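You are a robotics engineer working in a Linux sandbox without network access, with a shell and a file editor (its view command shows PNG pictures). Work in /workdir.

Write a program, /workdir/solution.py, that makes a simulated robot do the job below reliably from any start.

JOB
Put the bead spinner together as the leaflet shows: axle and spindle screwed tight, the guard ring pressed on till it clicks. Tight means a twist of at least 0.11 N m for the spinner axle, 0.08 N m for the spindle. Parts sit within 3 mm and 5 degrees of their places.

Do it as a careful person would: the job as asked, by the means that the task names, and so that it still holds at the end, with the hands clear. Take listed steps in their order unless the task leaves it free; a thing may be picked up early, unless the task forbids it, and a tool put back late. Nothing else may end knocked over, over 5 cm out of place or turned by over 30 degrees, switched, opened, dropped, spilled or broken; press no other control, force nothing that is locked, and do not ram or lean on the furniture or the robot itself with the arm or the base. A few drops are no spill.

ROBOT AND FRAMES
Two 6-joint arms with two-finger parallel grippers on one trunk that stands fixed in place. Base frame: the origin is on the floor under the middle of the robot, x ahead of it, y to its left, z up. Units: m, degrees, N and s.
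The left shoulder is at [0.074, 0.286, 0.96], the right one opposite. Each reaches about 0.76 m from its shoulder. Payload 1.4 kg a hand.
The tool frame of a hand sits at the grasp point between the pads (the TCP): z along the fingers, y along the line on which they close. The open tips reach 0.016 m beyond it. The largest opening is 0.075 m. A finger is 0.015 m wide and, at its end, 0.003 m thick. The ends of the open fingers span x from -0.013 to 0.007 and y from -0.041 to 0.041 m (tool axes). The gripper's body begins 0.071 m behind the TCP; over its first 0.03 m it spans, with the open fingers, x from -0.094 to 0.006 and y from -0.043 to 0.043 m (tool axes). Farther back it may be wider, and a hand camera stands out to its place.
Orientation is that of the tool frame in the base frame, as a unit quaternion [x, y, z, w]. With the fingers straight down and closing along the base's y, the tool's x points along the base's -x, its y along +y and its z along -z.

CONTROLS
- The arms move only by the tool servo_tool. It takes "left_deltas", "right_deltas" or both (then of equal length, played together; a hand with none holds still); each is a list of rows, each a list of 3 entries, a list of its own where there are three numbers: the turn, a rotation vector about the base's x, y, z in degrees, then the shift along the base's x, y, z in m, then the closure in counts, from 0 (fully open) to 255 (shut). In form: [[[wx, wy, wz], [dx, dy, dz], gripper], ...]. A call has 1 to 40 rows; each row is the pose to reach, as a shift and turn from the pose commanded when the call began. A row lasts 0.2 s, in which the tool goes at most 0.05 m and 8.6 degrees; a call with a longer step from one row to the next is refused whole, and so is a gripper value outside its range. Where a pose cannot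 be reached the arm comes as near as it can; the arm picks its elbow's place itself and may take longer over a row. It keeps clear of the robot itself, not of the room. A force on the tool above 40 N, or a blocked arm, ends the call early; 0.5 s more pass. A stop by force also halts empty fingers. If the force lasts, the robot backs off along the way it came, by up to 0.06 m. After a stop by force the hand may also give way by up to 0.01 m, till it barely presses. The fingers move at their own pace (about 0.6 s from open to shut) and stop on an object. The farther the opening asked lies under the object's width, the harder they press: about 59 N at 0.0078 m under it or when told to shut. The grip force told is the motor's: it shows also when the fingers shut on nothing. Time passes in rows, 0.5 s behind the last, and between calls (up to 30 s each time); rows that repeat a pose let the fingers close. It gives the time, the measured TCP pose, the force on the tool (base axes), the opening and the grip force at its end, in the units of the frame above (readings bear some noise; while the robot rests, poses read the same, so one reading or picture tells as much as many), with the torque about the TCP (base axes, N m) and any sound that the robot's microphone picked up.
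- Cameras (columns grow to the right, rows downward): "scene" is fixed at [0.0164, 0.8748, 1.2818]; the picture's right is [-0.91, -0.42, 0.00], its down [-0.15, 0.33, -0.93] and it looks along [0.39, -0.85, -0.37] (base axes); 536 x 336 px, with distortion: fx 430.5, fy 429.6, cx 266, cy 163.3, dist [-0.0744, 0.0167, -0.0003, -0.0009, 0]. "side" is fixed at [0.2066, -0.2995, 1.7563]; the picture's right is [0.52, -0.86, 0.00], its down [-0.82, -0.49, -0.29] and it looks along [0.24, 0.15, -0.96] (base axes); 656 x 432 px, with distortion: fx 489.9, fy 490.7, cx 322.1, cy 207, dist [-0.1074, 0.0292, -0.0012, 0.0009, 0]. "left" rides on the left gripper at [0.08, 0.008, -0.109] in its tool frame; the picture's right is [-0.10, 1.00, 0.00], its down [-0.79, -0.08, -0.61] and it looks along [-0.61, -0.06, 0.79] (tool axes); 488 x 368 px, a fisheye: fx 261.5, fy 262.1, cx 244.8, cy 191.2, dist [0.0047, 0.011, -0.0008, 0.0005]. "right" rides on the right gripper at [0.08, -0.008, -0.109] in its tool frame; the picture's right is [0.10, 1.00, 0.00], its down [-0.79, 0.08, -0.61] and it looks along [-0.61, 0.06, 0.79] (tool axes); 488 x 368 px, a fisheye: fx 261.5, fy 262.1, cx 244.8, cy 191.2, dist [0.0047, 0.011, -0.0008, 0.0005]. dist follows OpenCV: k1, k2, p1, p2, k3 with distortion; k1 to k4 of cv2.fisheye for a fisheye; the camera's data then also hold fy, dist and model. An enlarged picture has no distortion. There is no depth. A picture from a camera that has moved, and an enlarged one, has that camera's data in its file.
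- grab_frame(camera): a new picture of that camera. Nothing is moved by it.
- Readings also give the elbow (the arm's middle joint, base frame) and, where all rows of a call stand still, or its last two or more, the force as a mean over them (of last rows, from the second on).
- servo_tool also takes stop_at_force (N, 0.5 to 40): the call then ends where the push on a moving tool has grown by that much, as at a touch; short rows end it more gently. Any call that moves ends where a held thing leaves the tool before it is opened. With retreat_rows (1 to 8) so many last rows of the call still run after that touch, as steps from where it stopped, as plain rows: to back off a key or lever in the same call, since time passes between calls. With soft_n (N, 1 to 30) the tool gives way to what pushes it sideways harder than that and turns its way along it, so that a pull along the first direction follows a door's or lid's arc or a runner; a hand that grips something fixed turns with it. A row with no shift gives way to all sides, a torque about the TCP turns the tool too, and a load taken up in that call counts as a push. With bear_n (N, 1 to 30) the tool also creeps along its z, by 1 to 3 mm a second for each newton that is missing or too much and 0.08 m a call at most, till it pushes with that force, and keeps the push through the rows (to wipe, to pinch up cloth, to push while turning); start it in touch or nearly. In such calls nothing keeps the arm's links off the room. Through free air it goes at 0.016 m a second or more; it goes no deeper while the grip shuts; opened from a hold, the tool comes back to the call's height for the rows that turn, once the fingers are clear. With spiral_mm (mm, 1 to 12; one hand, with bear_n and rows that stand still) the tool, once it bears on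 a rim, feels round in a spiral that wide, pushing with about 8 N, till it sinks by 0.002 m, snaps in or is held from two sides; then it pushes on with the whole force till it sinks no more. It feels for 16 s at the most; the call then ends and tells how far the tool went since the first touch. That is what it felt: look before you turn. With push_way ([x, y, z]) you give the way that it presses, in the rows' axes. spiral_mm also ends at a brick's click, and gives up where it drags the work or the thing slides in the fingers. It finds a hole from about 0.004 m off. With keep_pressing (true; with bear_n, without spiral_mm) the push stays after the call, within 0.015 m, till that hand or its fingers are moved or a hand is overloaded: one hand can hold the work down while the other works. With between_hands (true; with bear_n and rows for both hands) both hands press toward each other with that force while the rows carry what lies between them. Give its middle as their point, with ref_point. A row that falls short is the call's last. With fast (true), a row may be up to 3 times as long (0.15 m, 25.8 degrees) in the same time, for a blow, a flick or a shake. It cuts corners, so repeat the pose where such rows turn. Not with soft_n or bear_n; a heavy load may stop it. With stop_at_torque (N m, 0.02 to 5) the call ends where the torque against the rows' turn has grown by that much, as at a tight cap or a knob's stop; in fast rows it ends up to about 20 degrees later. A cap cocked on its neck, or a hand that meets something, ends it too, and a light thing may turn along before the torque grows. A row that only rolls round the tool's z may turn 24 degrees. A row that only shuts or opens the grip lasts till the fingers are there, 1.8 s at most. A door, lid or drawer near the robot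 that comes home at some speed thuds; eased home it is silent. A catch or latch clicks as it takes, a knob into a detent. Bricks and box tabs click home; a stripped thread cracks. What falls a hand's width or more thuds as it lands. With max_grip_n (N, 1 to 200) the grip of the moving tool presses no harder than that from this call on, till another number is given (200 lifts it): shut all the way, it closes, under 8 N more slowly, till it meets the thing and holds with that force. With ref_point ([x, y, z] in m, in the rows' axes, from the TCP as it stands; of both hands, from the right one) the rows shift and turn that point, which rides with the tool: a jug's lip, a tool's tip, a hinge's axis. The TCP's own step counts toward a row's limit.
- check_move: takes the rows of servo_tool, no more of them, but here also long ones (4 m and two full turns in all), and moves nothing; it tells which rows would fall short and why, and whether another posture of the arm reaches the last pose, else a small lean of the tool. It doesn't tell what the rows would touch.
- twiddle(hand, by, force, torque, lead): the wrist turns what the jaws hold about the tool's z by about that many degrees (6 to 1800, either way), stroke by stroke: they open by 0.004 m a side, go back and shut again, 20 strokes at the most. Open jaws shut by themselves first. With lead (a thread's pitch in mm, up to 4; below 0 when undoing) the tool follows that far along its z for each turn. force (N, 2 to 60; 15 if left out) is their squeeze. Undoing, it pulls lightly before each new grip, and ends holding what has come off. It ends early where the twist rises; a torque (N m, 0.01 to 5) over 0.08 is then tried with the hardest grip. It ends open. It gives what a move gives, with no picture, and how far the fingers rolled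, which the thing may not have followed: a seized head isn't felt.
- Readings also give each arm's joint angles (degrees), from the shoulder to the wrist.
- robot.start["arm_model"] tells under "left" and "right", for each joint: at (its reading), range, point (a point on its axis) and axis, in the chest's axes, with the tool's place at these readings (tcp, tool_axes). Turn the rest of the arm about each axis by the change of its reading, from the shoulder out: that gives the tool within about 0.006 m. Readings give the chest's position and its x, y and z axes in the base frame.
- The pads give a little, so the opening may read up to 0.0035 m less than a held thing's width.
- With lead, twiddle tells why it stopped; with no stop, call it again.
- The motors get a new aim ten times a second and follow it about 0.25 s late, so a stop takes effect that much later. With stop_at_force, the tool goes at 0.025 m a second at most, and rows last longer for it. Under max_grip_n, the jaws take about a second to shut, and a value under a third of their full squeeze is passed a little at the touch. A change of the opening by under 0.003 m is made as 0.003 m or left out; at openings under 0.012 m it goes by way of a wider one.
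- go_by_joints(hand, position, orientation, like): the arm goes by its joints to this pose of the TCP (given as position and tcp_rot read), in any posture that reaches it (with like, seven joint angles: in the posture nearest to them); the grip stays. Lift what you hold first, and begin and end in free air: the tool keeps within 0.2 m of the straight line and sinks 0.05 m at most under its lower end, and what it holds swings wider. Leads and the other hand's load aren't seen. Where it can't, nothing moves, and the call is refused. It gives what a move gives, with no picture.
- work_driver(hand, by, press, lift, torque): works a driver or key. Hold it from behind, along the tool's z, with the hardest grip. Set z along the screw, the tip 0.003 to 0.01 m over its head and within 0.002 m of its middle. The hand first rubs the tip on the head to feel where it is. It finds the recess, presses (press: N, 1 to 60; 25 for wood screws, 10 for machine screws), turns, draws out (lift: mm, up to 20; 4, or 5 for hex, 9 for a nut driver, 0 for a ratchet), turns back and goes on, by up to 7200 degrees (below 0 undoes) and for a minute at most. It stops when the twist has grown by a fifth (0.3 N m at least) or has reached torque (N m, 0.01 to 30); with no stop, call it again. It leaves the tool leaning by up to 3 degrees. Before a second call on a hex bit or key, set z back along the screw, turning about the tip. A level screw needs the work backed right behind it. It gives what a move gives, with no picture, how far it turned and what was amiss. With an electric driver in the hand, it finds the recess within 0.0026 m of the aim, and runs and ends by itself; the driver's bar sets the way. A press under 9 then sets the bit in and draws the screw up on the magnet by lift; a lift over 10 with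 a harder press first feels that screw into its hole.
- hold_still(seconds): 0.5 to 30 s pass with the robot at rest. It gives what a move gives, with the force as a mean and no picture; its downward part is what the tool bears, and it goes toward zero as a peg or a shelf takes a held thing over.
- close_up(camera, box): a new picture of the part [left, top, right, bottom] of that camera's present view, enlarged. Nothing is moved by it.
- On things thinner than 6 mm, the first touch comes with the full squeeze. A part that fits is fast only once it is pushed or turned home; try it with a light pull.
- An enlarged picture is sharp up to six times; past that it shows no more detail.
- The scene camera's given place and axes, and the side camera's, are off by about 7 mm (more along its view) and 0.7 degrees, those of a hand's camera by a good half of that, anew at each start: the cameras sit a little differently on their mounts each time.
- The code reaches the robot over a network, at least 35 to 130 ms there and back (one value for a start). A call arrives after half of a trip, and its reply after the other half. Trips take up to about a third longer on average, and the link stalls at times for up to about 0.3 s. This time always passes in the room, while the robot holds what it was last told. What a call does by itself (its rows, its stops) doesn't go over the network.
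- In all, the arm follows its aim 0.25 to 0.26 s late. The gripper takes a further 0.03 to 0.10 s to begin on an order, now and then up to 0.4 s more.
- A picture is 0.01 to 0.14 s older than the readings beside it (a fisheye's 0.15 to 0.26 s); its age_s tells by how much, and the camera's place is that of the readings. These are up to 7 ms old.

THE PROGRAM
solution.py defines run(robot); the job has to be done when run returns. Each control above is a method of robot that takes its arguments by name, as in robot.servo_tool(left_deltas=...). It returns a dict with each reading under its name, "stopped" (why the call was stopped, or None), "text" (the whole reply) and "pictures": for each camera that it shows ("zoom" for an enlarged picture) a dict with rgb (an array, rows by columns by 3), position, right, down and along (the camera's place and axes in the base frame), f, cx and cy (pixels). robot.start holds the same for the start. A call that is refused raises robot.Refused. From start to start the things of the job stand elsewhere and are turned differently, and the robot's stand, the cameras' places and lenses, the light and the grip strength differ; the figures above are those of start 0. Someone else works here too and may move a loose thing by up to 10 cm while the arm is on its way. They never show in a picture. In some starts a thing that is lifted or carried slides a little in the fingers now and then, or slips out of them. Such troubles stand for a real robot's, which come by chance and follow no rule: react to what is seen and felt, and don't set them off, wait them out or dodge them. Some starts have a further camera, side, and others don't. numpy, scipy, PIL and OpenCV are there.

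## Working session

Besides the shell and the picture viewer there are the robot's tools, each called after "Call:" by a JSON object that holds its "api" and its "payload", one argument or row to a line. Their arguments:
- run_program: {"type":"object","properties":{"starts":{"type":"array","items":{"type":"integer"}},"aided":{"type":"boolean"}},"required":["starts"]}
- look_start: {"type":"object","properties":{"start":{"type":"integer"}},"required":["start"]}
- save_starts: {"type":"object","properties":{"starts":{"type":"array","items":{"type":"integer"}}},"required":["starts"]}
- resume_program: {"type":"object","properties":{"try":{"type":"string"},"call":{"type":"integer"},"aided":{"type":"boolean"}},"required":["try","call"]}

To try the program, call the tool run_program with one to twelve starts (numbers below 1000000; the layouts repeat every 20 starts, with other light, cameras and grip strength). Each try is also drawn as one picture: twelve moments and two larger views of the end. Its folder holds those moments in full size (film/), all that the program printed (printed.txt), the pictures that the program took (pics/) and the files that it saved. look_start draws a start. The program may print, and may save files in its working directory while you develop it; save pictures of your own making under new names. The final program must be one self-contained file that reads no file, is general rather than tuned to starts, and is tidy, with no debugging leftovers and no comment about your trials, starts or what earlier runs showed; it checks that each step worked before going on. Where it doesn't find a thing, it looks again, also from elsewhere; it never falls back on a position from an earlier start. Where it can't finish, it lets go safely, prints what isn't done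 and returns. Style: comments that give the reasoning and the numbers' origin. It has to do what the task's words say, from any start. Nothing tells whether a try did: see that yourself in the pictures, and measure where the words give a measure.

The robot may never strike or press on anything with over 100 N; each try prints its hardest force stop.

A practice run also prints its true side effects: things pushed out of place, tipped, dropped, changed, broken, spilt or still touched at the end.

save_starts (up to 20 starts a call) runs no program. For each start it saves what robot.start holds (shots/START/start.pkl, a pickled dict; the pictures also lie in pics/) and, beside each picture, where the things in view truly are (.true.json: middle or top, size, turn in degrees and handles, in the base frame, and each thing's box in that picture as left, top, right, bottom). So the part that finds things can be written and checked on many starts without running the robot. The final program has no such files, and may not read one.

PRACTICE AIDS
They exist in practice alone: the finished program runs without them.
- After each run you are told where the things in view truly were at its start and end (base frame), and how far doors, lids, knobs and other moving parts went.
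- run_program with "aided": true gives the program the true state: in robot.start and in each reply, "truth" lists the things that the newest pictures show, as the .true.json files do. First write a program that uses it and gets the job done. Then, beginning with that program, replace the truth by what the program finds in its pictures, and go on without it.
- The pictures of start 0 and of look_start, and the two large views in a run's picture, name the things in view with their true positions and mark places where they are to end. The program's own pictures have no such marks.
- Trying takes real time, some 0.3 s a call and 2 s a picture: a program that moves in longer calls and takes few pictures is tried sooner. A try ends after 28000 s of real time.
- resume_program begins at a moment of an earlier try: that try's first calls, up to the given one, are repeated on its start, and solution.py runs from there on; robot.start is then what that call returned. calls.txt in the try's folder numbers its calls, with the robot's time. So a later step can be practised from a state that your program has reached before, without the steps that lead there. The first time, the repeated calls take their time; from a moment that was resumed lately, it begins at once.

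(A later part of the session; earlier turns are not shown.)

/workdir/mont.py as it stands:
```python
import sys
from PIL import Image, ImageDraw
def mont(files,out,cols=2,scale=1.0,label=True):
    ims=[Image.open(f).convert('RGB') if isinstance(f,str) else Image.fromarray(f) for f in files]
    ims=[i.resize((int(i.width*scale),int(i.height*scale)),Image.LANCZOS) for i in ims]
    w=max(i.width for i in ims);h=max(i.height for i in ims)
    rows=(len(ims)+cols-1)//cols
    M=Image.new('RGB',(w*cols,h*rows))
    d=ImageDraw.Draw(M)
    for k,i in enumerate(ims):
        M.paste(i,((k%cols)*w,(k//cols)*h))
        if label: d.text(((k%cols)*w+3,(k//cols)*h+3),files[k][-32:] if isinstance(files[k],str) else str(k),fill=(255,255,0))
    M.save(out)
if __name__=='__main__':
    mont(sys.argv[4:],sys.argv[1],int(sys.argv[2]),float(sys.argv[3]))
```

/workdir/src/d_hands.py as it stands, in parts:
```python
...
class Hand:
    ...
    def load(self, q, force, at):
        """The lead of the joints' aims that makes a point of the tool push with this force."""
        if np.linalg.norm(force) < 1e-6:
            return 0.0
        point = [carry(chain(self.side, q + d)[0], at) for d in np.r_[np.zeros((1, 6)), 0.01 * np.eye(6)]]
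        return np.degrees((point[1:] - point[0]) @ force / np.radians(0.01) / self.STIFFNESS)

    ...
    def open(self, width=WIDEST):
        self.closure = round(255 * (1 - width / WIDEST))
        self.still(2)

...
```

Call:
{"api": "run_program", "payload": {
  "starts": [0,1,2,3,4,5,6,7,8,9],
  "aided": true
}}

```text
start 0: the program ran to its end; ended at 28 s after 16 calls; force stops 0; side effects: none; picture: runs/033_start0/film.png
truly, at the start (base frame, m): spinner foot middle [0.55, -0.082, 0.75], turned -90.0 degrees; ball bearing middle [0.482, -0.247, 0.768], turned 85.0 degrees; ball bearing middle [0.398, -0.24, 0.768], turned 85.0 degrees; spacer sleeve middle [0.44, -0.244, 0.773], turned 85.0 degrees; spinner bowl middle [0.546, 0.103, 0.77], turned 86.0 degrees; beading needle middle [0.569, -0.257, 0.796], turned 105.0 degrees; spinner axle middle [0.556, -0.364, 0.753], turned 120.0 degrees; guard ring middle [0.397, 0.102, 0.752], turned 81.0 degrees; spindle middle [0.393, -0.148, 0.75], turned 144.0 degrees; brake cheek middle [0.458, -0.545, 0.774], turned -87.0 degrees; seed bead dish middle [0.433, -0.67, 0.753], turned 90.0 degrees; brake cheek middle [0.458, -0.465, 0.774], turned -93.0 degrees; plain cheek middle [0.528, -0.545, 0.771], turned -94.0 degrees; plain cheek middle [0.528, -0.465, 0.771], turned -86.0 degrees; warp spool middle [0.433, -0.87, 0.758], turned 90.0 degrees; coil bridge middle [0.603, -0.535, 0.779], turned -3.0 degrees
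truly, at the end (base frame, m): spinner foot middle [0.55, -0.082, 0.75], turned -90.0 degrees; ball bearing middle [0.482, -0.247, 0.768], turned 85.0 degrees; ball bearing middle [0.398, -0.24, 0.768], turned 85.0 degrees; spacer sleeve middle [0.44, -0.244, 0.773], turned 85.0 degrees; spinner bowl middle [0.546, 0.103, 0.77], turned 86.0 degrees; beading needle middle [0.569, -0.257, 0.796], turned 105.0 degrees; spinner axle middle [0.556, -0.364, 0.753], turned 120.0 degrees; guard ring middle [0.397, 0.102, 0.752], turned 81.0 degrees; spindle middle [0.393, -0.148, 0.75], turned 144.0 degrees; peg block middle [0.488, -0.248, 0.755], turned -95.0 degrees; leaflet middle [0.746, -0.124, 0.873], turned -89.0 degrees; coil bridge middle [0.603, -0.425, 0.779], turned 3.0 degrees; brake cheek middle [0.458, -0.465, 0.774], turned -93.0 degrees; plain cheek middle [0.528, -0.465, 0.771], turned -86.0 degrees; brake cheek middle [0.458, -0.545, 0.774], turned -87.0 degrees; plain cheek middle [0.528, -0.545, 0.771], turned -94.0 degrees
28.1 [np.float64(0.93), np.float64(0.93), np.float64(0.93), np.float64(0.93), np.float64(0.9), np.float64(0.9), np.float64(0.9)]

start 1: the program ran to its end; ended at 29 s after 16 calls; force stops 0; side effects: none; picture: runs/033_start1/film.png
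truly, at the start (base frame, m): spinner foot middle [0.51, -0.037, 0.75], turned -86.0 degrees; ball bearing middle [0.461, -0.223, 0.768], turned 81.0 degrees; ball bearing middle [0.378, -0.21, 0.768], turned 81.0 degrees; spacer sleeve middle [0.419, -0.216, 0.773], turned 81.0 degrees; spinner bowl middle [0.519, 0.178, 0.77], turned 93.0 degrees; beading needle middle [0.547, -0.238, 0.796], turned 101.0 degrees; spinner axle middle [0.395, 0.003, 0.753], turned 45.0 degrees; guard ring middle [0.392, 0.118, 0.752], turned 91.0 degrees; spindle middle [0.367, -0.086, 0.75], turned -90.0 degrees; brake cheek middle [0.408, -0.495, 0.774], turned -87.0 degrees; brake cheek middle [0.408, -0.415, 0.774], turned -93.0 degrees; seed bead dish middle [0.383, -0.62, 0.753], turned 90.0 degrees; plain cheek middle [0.478, -0.495, 0.771], turned -94.0 degrees; plain cheek middle [0.478, -0.415, 0.771], turned -86.0 degrees; coil bridge middle [0.553, -0.485, 0.779], turned -3.0 degrees; coil bridge middle [0.553, -0.375, 0.779], turned 3.0 degrees
truly, at the end (base frame, m): spinner foot middle [0.51, -0.037, 0.75], turned -86.0 degrees; ball bearing middle [0.461, -0.223, 0.768], turned 81.0 degrees; ball bearing middle [0.378, -0.21, 0.768], turned 81.0 degrees; spacer sleeve middle [0.419, -0.216, 0.773], turned 81.0 degrees; spinner bowl middle [0.519, 0.178, 0.77], turned 93.0 degrees; beading needle middle [0.547, -0.238, 0.796], turned 101.0 degrees; spinner axle middle [0.395, 0.003, 0.753], turned 45.0 degrees; guard ring middle [0.392, 0.118, 0.752], turned 91.0 degrees; spindle middle [0.367, -0.086, 0.75], turned -90.0 degrees; peg block middle [0.467, -0.224, 0.755], turned -99.0 degrees; leaflet middle [0.696, -0.055, 0.873], turned -89.0 degrees; coil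 bridge middle [0.553, -0.375, 0.779], turned 3.0 degrees; brake cheek middle [0.408, -0.415, 0.774], turned -93.0 degrees; plain cheek middle [0.478, -0.415, 0.771], turned -86.0 degrees; brake cheek middle [0.408, -0.495, 0.774], turned -87.0 degrees; plain cheek middle [0.478, -0.495, 0.771], turned -94.0 degrees
28.4 [np.float64(0.93), np.float64(0.93), np.float64(0.93), np.float64(0.93), np.float64(0.93), np.float64(0.93), np.float64(0.93)]

start 2: the program ran to its end; ended at 22 s after 12 calls; force stops 0; side effects: none; picture: runs/033_start2/film.png
truly, at the start (base frame, m): spinner foot middle [0.369, -0.037, 0.75], turned -72.0 degrees; ball bearing middle [0.358, -0.206, 0.768], turned 94.0 degrees; ball bearing middle [0.274, -0.211, 0.768], turned 94.0 degrees; spacer sleeve middle [0.316, -0.209, 0.773], turned 94.0 degrees; spinner bowl middle [0.431, 0.178, 0.77], turned 86.0 degrees; beading needle middle [0.445, -0.203, 0.796], turned 114.0 degrees; spinner axle middle [0.324, -0.274, 0.753], turned 11.0 degrees; guard ring middle [0.287, 0.155, 0.752], turned 90.0 degrees; spindle middle [0.237, -0.042, 0.75], turned 90.0 degrees; peg block middle [0.364, -0.206, 0.755], turned -86.0 degrees; brake cheek middle [0.308, -0.415, 0.774], turned -93.0 degrees; coil bridge middle [0.453, -0.375, 0.779], turned 3.0 degrees; plain cheek middle [0.378, -0.415, 0.771], turned -86.0 degrees; brake cheek middle [0.308, -0.495, 0.774], turned -87.0 degrees; plain cheek middle [0.378, -0.495, 0.771], turned -94.0 degrees; coil bridge middle [0.453, -0.485, 0.779], turned -3.0 degrees
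truly, at the end (base frame, m): spinner foot middle [0.369, -0.037, 0.75], turned -72.0 degrees; ball bearing middle [0.358, -0.206, 0.768], turned 94.0 degrees; ball bearing middle [0.274, -0.211, 0.768], turned 94.0 degrees; spacer sleeve middle [0.316, -0.209, 0.773], turned 94.0 degrees; spinner bowl middle [0.431, 0.178, 0.77], turned 86.0 degrees; beading needle middle [0.445, -0.203, 0.796], turned 114.0 degrees; spinner axle middle [0.324, -0.274, 0.753], turned 11.0 degrees; guard ring middle [0.287, 0.155, 0.752], turned 90.0 degrees; spindle middle [0.237, -0.042, 0.75], turned 90.0 degrees; peg block middle [0.364, -0.206, 0.755], turned -86.0 degrees; leaflet middle [0.597, -0.02, 0.873], turned -90.0 degrees; coil bridge middle [0.453, -0.375, 0.779], turned 3.0 degrees; brake cheek middle [0.308, -0.415, 0.774], turned -93.0 degrees; plain cheek middle [0.378, -0.415, 0.771], turned -86.0 degrees; brake cheek middle [0.308, -0.495, 0.774], turned -87.0 degrees; plain cheek middle [0.378, -0.495, 0.771], turned -94.0 degrees
none left 0.07
none right 0.07
22.2 [np.float64(0.94), np.float64(0.94), np.float64(0.94), np.float64(0.94), np.float64(0.94)]

start 3: the program ran to its end; ended at 26 s after 16 calls; force stops 0; side effects: none; picture: runs/033_start3/film.png
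truly, at the start (base frame, m): spinner foot middle [0.446, -0.145, 0.75], turned -85.0 degrees; ball bearing middle [0.412, -0.28, 0.768], turned 90.0 degrees; ball bearing middle [0.328, -0.28, 0.768], turned 90.0 degrees; spacer sleeve middle [0.37, -0.28, 0.773], turned 90.0 degrees; spinner bowl middle [0.483, 0.038, 0.77], turned 89.0 degrees; beading needle middle [0.499, -0.282, 0.796], turned 110.0 degrees; spinner axle middle [0.291, -0.169, 0.753], turned -137.0 degrees; guard ring middle [0.339, 0.061, 0.752], turned 100.0 degrees; spindle middle [0.367, -0.385, 0.75], turned -109.0 degrees; brake cheek middle [0.358, -0.515, 0.774], turned -93.0 degrees; peg block middle [0.418, -0.28, 0.755], turned -90.0 degrees; plain cheek middle [0.428, -0.515, 0.771], turned -86.0 degrees; coil bridge middle [0.503, -0.475, 0.779], turned 3.0 degrees; brake cheek middle [0.358, -0.595, 0.774], turned -87.0 degrees; plain cheek middle [0.428, -0.595, 0.771], turned -94.0 degrees; coil bridge middle [0.503, -0.585, 0.779], turned -3.0 degrees
truly, at the end (base frame, m): spinner foot middle [0.446, -0.145, 0.75], turned -85.0 degrees; ball bearing middle [0.412, -0.28, 0.768], turned 90.0 degrees; ball bearing middle [0.328, -0.28, 0.768], turned 90.0 degrees; spacer sleeve middle [0.37, -0.28, 0.773], turned 90.0 degrees; spinner bowl middle [0.483, 0.038, 0.77], turned 89.0 degrees; beading needle middle [0.499, -0.282, 0.796], turned 110.0 degrees; spinner axle middle [0.291, -0.169, 0.753], turned -137.0 degrees; guard ring middle [0.339, 0.061, 0.752], turned 100.0 degrees; spindle middle [0.367, -0.385, 0.75], turned -109.0 degrees; peg block middle [0.418, -0.28, 0.755], turned -90.0 degrees; leaflet middle [0.647, -0.12, 0.873], turned -90.0 degrees; coil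 bridge middle [0.503, -0.475, 0.779], turned 3.0 degrees; brake cheek middle [0.358, -0.515, 0.774], turned -93.0 degrees; plain cheek middle [0.428, -0.515, 0.771], turned -86.0 degrees; brake cheek middle [0.358, -0.595, 0.774], turned -87.0 degrees; plain cheek middle [0.428, -0.595, 0.771], turned -94.0 degrees
26.4 [np.float64(0.92), np.float64(0.92), np.float64(0.94), np.float64(0.94), np.float64(0.91), np.float64(0.93), np.float64(0.93)]

start 4: the program ran to its end; ended at 28 s after 16 calls; force stops 0; side effects: none; picture: runs/033_start4/film.png
truly, at the start (base frame, m): spinner foot middle [0.536, -0.102, 0.75], turned -92.0 degrees; ball bearing middle [0.512, -0.23, 0.768], turned 90.0 degrees; ball bearing middle [0.428, -0.23, 0.768], turned 90.0 degrees; spacer sleeve middle [0.47, -0.23, 0.773], turned 90.0 degrees; spinner bowl middle [0.567, 0.113, 0.77], turned 92.0 degrees; beading needle middle [0.599, -0.232, 0.796], turned 110.0 degrees; spinner axle middle [0.484, -0.325, 0.753], turned -15.0 degrees; guard ring middle [0.441, 0.07, 0.752], turned 86.0 degrees; spindle middle [0.388, -0.294, 0.75], turned 162.0 degrees; peg block middle [0.518, -0.23, 0.755], turned -90.0 degrees; brake cheek middle [0.458, -0.465, 0.774], turned -93.0 degrees; plain cheek middle [0.528, -0.465, 0.771], turned -86.0 degrees; brake cheek middle [0.458, -0.545, 0.774], turned -87.0 degrees; coil bridge middle [0.603, -0.425, 0.779], turned 3.0 degrees; plain cheek middle [0.528, -0.545, 0.771], turned -94.0 degrees
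truly, at the end (base frame, m): spinner foot middle [0.536, -0.102, 0.75], turned -92.0 degrees; ball bearing middle [0.512, -0.23, 0.768], turned 90.0 degrees; ball bearing middle [0.428, -0.23, 0.768], turned 90.0 degrees; spacer sleeve middle [0.47, -0.23, 0.773], turned 90.0 degrees; spinner bowl middle [0.567, 0.113, 0.77], turned 92.0 degrees; beading needle middle [0.599, -0.232, 0.796], turned 110.0 degrees; spinner axle middle [0.484, -0.325, 0.753], turned -15.0 degrees; guard ring middle [0.441, 0.07, 0.752], turned 86.0 degrees; spindle middle [0.388, -0.294, 0.75], turned 162.0 degrees; peg block middle [0.518, -0.23, 0.755], turned -90.0 degrees; leaflet middle [0.747, -0.07, 0.873], turned -90.0 degrees; coil bridge middle [0.603, -0.425, 0.779], turned 3.0 degrees; brake cheek middle [0.458, -0.465, 0.774], turned -93.0 degrees; plain cheek middle [0.528, -0.465, 0.771], turned -86.0 degrees; brake cheek middle [0.458, -0.545, 0.774], turned -87.0 degrees; plain cheek middle [0.528, -0.545, 0.771], turned -94.0 degrees
28.0 [np.float64(0.95), np.float64(0.95), np.float64(0.95), np.float64(0.96), np.float64(0.92), np.float64(0.94), np.float64(0.94)]

start 5: the program ran to its end; ended at 28 s after 16 calls; force stops 0; side effects: none; picture: runs/033_start5/film.png
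truly, at the start (base frame, m): spinner foot middle [0.514, -0.072, 0.75], turned -90.0 degrees; ball bearing middle [0.456, -0.271, 0.768], turned 95.0 degrees; ball bearing middle [0.372, -0.279, 0.768], turned 95.0 degrees; spacer sleeve middle [0.414, -0.275, 0.773], turned 95.0 degrees; spinner bowl middle [0.514, 0.104, 0.77], turned 89.0 degrees; beading needle middle [0.543, -0.266, 0.796], turned 115.0 degrees; spinner axle middle [0.422, -0.192, 0.753], turned 69.0 degrees; guard ring middle [0.365, -0.006, 0.752], turned 52.0 degrees; spindle middle [0.336, -0.152, 0.75], turned 118.0 degrees; peg block middle [0.462, -0.271, 0.755], turned -85.0 degrees; brake cheek middle [0.408, -0.465, 0.774], turned -93.0 degrees; plain cheek middle [0.478, -0.465, 0.771], turned -86.0 degrees; coil bridge middle [0.553, -0.425, 0.779], turned 3.0 degrees; brake cheek middle [0.408, -0.545, 0.774], turned -87.0 degrees; plain cheek middle [0.478, -0.545, 0.771], turned -94.0 degrees; leaflet middle [0.697, -0.07, 0.873], turned -90.0 degrees
truly, at the end (base frame, m): spinner foot middle [0.514, -0.072, 0.75], turned -90.0 degrees; ball bearing middle [0.456, -0.271, 0.768], turned 95.0 degrees; ball bearing middle [0.372, -0.279, 0.768], turned 95.0 degrees; spacer sleeve middle [0.414, -0.275, 0.773], turned 95.0 degrees; spinner bowl middle [0.514, 0.104, 0.77], turned 89.0 degrees; beading needle middle [0.543, -0.266, 0.796], turned 115.0 degrees; spinner axle middle [0.422, -0.192, 0.753], turned 69.0 degrees; guard ring middle [0.365, -0.006, 0.752], turned 52.0 degrees; spindle middle [0.336, -0.152, 0.75], turned 118.0 degrees; peg block middle [0.462, -0.271, 0.755], turned -85.0 degrees; leaflet middle [0.697, -0.07, 0.873], turned -90.0 degrees; coil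 bridge middle [0.553, -0.425, 0.779], turned 3.0 degrees; brake cheek middle [0.408, -0.465, 0.774], turned -93.0 degrees; plain cheek middle [0.478, -0.465, 0.771], turned -86.0 degrees; brake cheek middle [0.408, -0.545, 0.774], turned -87.0 degrees; plain cheek middle [0.478, -0.545, 0.771], turned -94.0 degrees
28.0 [np.float64(0.94), np.float64(0.94), np.float64(0.95), np.float64(0.95), np.float64(0.93), np.float64(0.93), np.float64(0.93)]

start 6: the program ran to its end; ended at 28 s after 16 calls; force stops 0; side effects: none; picture: runs/033_start6/film.png
truly, at the start (base frame, m): spinner foot middle [0.404, -0.105, 0.75], turned -87.0 degrees; ball bearing middle [0.363, -0.273, 0.768], turned 89.0 degrees; ball bearing middle [0.279, -0.271, 0.768], turned 89.0 degrees; spacer sleeve middle [0.321, -0.272, 0.773], turned 89.0 degrees; spinner bowl middle [0.357, 0.07, 0.77], turned 99.0 degrees; beading needle middle [0.45, -0.276, 0.796], turned 109.0 degrees; spinner axle middle [0.283, -0.22, 0.75], turned 40.0 degrees; guard ring middle [0.268, -0.085, 0.752], turned 91.0 degrees; spindle middle [0.418, -0.387, 0.75], turned -169.0 degrees; peg block middle [0.369, -0.273, 0.755], turned -91.0 degrees; brake cheek middle [0.308, -0.515, 0.774], turned -93.0 degrees; plain cheek middle [0.378, -0.515, 0.771], turned -86.0 degrees; coil bridge middle [0.453, -0.475, 0.779], turned 3.0 degrees; brake cheek middle [0.308, -0.595, 0.774], turned -87.0 degrees; leaflet middle [0.598, -0.137, 0.873], turned -89.0 degrees; plain cheek middle [0.378, -0.595, 0.771], turned -94.0 degrees
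truly, at the end (base frame, m): spinner foot middle [0.404, -0.105, 0.75], turned -87.0 degrees; ball bearing middle [0.363, -0.273, 0.768], turned 89.0 degrees; ball bearing middle [0.279, -0.271, 0.768], turned 89.0 degrees; spacer sleeve middle [0.321, -0.272, 0.773], turned 89.0 degrees; spinner bowl middle [0.357, 0.07, 0.77], turned 99.0 degrees; beading needle middle [0.45, -0.276, 0.796], turned 109.0 degrees; spinner axle middle [0.283, -0.22, 0.75], turned 40.0 degrees; guard ring middle [0.268, -0.085, 0.752], turned 91.0 degrees; spindle middle [0.418, -0.387, 0.75], turned -169.0 degrees; peg block middle [0.369, -0.273, 0.755], turned -91.0 degrees; leaflet middle [0.598, -0.137, 0.873], turned -89.0 degrees; coil bridge middle [0.453, -0.475, 0.779], turned 3.0 degrees; brake cheek middle [0.308, -0.515, 0.774], turned -93.0 degrees; plain cheek middle [0.378, -0.515, 0.771], turned -86.0 degrees
27.5 [np.float64(0.95), np.float64(0.95), np.float64(0.96), np.float64(0.96), np.float64(0.92), np.float64(0.92), np.float64(0.92)]

start 7: the program ran to its end; ended at 29 s after 16 calls; force stops 0; side effects: none; picture: runs/033_start7/film.png
truly, at the start (base frame, m): spinner foot middle [0.512, 0.093, 0.75], turned 95.0 degrees; ball bearing middle [0.437, -0.064, 0.768], turned 84.0 degrees; ball bearing middle [0.354, -0.054, 0.768], turned 84.0 degrees; spacer sleeve middle [0.395, -0.059, 0.773], turned 84.0 degrees; spinner bowl middle [0.518, 0.249, 0.77], turned 91.0 degrees; beading needle middle [0.524, -0.076, 0.796], turned 104.0 degrees; spinner axle middle [0.373, -0.147, 0.753], turned 137.0 degrees; guard ring middle [0.372, 0.268, 0.752], turned -113.0 degrees; spindle middle [0.365, 0.063, 0.75], turned 177.0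 degrees; brake cheek middle [0.408, -0.395, 0.774], turned -87.0 degrees; seed bead dish middle [0.383, -0.52, 0.753], turned 90.0 degrees; brake cheek middle [0.408, -0.315, 0.774], turned -93.0 degrees; plain cheek middle [0.478, -0.395, 0.771], turned -94.0 degrees; plain cheek middle [0.478, -0.315, 0.771], turned -86.0 degrees; peg block middle [0.443, -0.064, 0.755], turned -96.0 degrees; coil bridge middle [0.553, -0.385, 0.779], turned -3.0 degrees
truly, at the end (base frame, m): spinner foot middle [0.512, 0.093, 0.75], turned 95.0 degrees; ball bearing middle [0.437, -0.064, 0.768], turned 84.0 degrees; ball bearing middle [0.354, -0.054, 0.768], turned 84.0 degrees; spacer sleeve middle [0.395, -0.059, 0.773], turned 84.0 degrees; spinner bowl middle [0.518, 0.249, 0.77], turned 91.0 degrees; beading needle middle [0.524, -0.076, 0.796], turned 104.0 degrees; spinner axle middle [0.373, -0.147, 0.753], turned 137.0 degrees; guard ring middle [0.372, 0.268, 0.752], turned -113.0 degrees; spindle middle [0.365, 0.063, 0.75], turned 177.0 degrees; peg block middle [0.443, -0.064, 0.755], turned -96.0 degrees; leaflet middle [0.699, 0.071, 0.873], turned -90.0 degrees; coil bridge middle [0.553, -0.275, 0.779], turned 3.0 degrees; plain cheek middle [0.478, -0.315, 0.771], turned -86.0 degrees; brake cheek middle [0.408, -0.315, 0.774], turned -93.0 degrees; plain cheek middle [0.478, -0.395, 0.771], turned -94.0 degrees; brake cheek middle [0.408, -0.395, 0.774], turned -87.0 degrees
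28.6 [np.float64(0.94), np.float64(0.94), np.float64(0.94), np.float64(0.94), np.float64(0.94), np.float64(0.94), np.float64(0.94)]

start 8: the program ran to its end; ended at 29 s after 16 calls; force stops 0; side effects: none; picture: runs/033_start8/film.png
truly, at the start (base frame, m): spinner foot middle [0.562, 0.007, 0.75], turned -93.0 degrees; ball bearing middle [0.511, -0.12, 0.768], turned 91.0 degrees; ball bearing middle [0.427, -0.121, 0.768], turned 91.0 degrees; spacer sleeve middle [0.469, -0.12, 0.773], turned 91.0 degrees; spinner bowl middle [0.577, 0.226, 0.77], turned 88.0 degrees; beading needle middle [0.599, -0.121, 0.796], turned 111.0 degrees; spinner axle middle [0.516, -0.21, 0.753], turned -39.0 degrees; guard ring middle [0.45, 0.169, 0.752], turned 89.0 degrees; spindle middle [0.428, 0.061, 0.75], turned 167.0 degrees; brake cheek middle [0.458, -0.445, 0.774], turned -87.0 degrees; brake cheek middle [0.458, -0.365, 0.774], turned -93.0 degrees; seed bead dish middle [0.433, -0.57, 0.753], turned 90.0 degrees; plain cheek middle [0.528, -0.445, 0.771], turned -94.0 degrees; plain cheek middle [0.528, -0.365, 0.771], turned -86.0 degrees; peg block middle [0.517, -0.12, 0.755], turned -89.0 degrees; coil bridge middle [0.603, -0.435, 0.779], turned -3.0 degrees
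truly, at the end (base frame, m): spinner foot middle [0.562, 0.007, 0.75], turned -93.0 degrees; ball bearing middle [0.511, -0.12, 0.768], turned 91.0 degrees; ball bearing middle [0.427, -0.121, 0.768], turned 91.0 degrees; spacer sleeve middle [0.469, -0.12, 0.773], turned 91.0 degrees; spinner bowl middle [0.577, 0.226, 0.77], turned 88.0 degrees; beading needle middle [0.599, -0.121, 0.796], turned 111.0 degrees; spinner axle middle [0.516, -0.21, 0.753], turned -39.0 degrees; guard ring middle [0.45, 0.169, 0.752], turned 89.0 degrees; spindle middle [0.428, 0.061, 0.75], turned 167.0 degrees; peg block middle [0.517, -0.12, 0.755], turned -89.0 degrees; leaflet middle [0.746, 0.008, 0.873], turned -91.0 degrees; coil bridge middle [0.603, -0.325, 0.779], turned 3.0 degrees; brake cheek middle [0.458, -0.365, 0.774], turned -93.0 degrees; plain cheek middle [0.528, -0.365, 0.771], turned -86.0 degrees; brake cheek middle [0.458, -0.445, 0.774], turned -87.0 degrees; plain cheek middle [0.528, -0.445, 0.771], turned -94.0 degrees
29.1 [np.float64(0.95), np.float64(0.95), np.float64(0.96), np.float64(0.96), np.float64(0.95), np.float64(0.95), np.float64(0.95)]

start 9: the program ran to its end; ended at 29 s after 16 calls; force stops 0; side effects: none; picture: runs/033_start9/film.png
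truly, at the start (base frame, m): spinner foot middle [0.49, 0.054, 0.75], turned -90.0 degrees; ball bearing middle [0.462, -0.08, 0.768], turned 90.0 degrees; ball bearing middle [0.378, -0.08, 0.768], turned 90.0 degrees; spacer sleeve middle [0.42, -0.08, 0.773], turned 90.0 degrees; spinner bowl middle [0.508, 0.263, 0.77], turned 80.0 degrees; beading needle middle [0.549, -0.082, 0.796], turned 110.0 degrees; spinner axle middle [0.404, -0.172, 0.753], turned -36.0 degrees; guard ring middle [0.365, 0.217, 0.752], turned -173.0 degrees; spindle middle [0.381, -0.004, 0.75], turned -123.0 degrees; peg block middle [0.468, -0.08, 0.755], turned -90.0 degrees; brake cheek middle [0.408, -0.315, 0.774], turned -93.0 degrees; plain cheek middle [0.478, -0.315, 0.771], turned -86.0 degrees; coil bridge middle [0.553, -0.275, 0.779], turned 3.0 degrees; brake cheek middle [0.408, -0.395, 0.774], turned -87.0 degrees; leaflet middle [0.696, 0.101, 0.873], turned -92.0 degrees; plain cheek middle [0.478, -0.395, 0.771], turned -94.0 degrees
truly, at the end (base frame, m): spinner foot middle [0.49, 0.054, 0.75], turned -90.0 degrees; ball bearing middle [0.462, -0.08, 0.768], turned 90.0 degrees; ball bearing middle [0.378, -0.08, 0.768], turned 90.0 degrees; spacer sleeve middle [0.42, -0.08, 0.773], turned 90.0 degrees; spinner bowl middle [0.508, 0.263, 0.77], turned 80.0 degrees; beading needle middle [0.549, -0.082, 0.796], turned 110.0 degrees; spinner axle middle [0.404, -0.172, 0.753], turned -36.0 degrees; guard ring middle [0.365, 0.217, 0.752], turned -173.0 degrees; spindle middle [0.381, -0.004, 0.75], turned -123.0 degrees; peg block middle [0.468, -0.08, 0.755], turned -90.0 degrees; leaflet middle [0.696, 0.101, 0.873], turned -92.0 degrees; coil bridge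 middle [0.553, -0.275, 0.779], turned 3.0 degrees; brake cheek middle [0.408, -0.315, 0.774], turned -93.0 degrees; plain cheek middle [0.478, -0.315, 0.771], turned -86.0 degrees; brake cheek middle [0.408, -0.395, 0.774], turned -87.0 degrees; plain cheek middle [0.478, -0.395, 0.771], turned -94.0 degrees
29.1 [np.float64(0.93), np.float64(0.93), np.float64(0.93), np.float64(0.93), np.float64(0.95), np.float64(0.95), np.float64(0.95)]
```

```bash
cd /workdir && python - <<'E'
import pickle
d=pickle.load(open('runs/033_start6/survey.pkl','rb'))
for n in('leaflet','peg block','spinner axle','coil bridge','spindle'): print({k:v for k,v in d['truth'][n][0].items() if k!='box'})
import sys;sys.path.insert(0,'.')
from mont import mont
mont([v['lens']['rgb'] for v in d['views']]+[pickle.load(open('runs/033_start0/survey.pkl','rb'))['views'][4]['lens']['rgb']],'v/a.png',4,0.9)
E
```

```text
{'name': 'leaflet', 'centre': [0.598, -0.137, 0.873], 'size': [0.42, 0.193, 0.265], 'yaw': -89.0, 'tilt': 0, 'foot_top_z': [0.74, 1.005]}
{'name': 'peg block', 'centre': [0.369, -0.273, 0.755], 'size': [0.044, 0.216, 0.03], 'yaw': -91.0, 'tilt': 0, 'foot_top_z': [0.74, 0.77]}
{'name': 'spinner axle', 'centre': [0.283, -0.22, 0.75], 'size': [0.026, 0.026, 0.054], 'yaw': 40.0, 'tilt': 105, 'foot_top_z': [0.726, 0.775]}
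{'name': 'coil bridge', 'centre': [0.453, -0.475, 0.779], 'size': [0.015, 0.07, 0.078], 'yaw': 3.0, 'tilt': 0, 'foot_top_z': [0.74, 0.818]}
{'name': 'spindle', 'centre': [0.418, -0.387, 0.75], 'size': [0.024, 0.024, 0.072], 'yaw': -169.0, 'tilt': 97, 'foot_top_z': [0.734, 0.766]}
```

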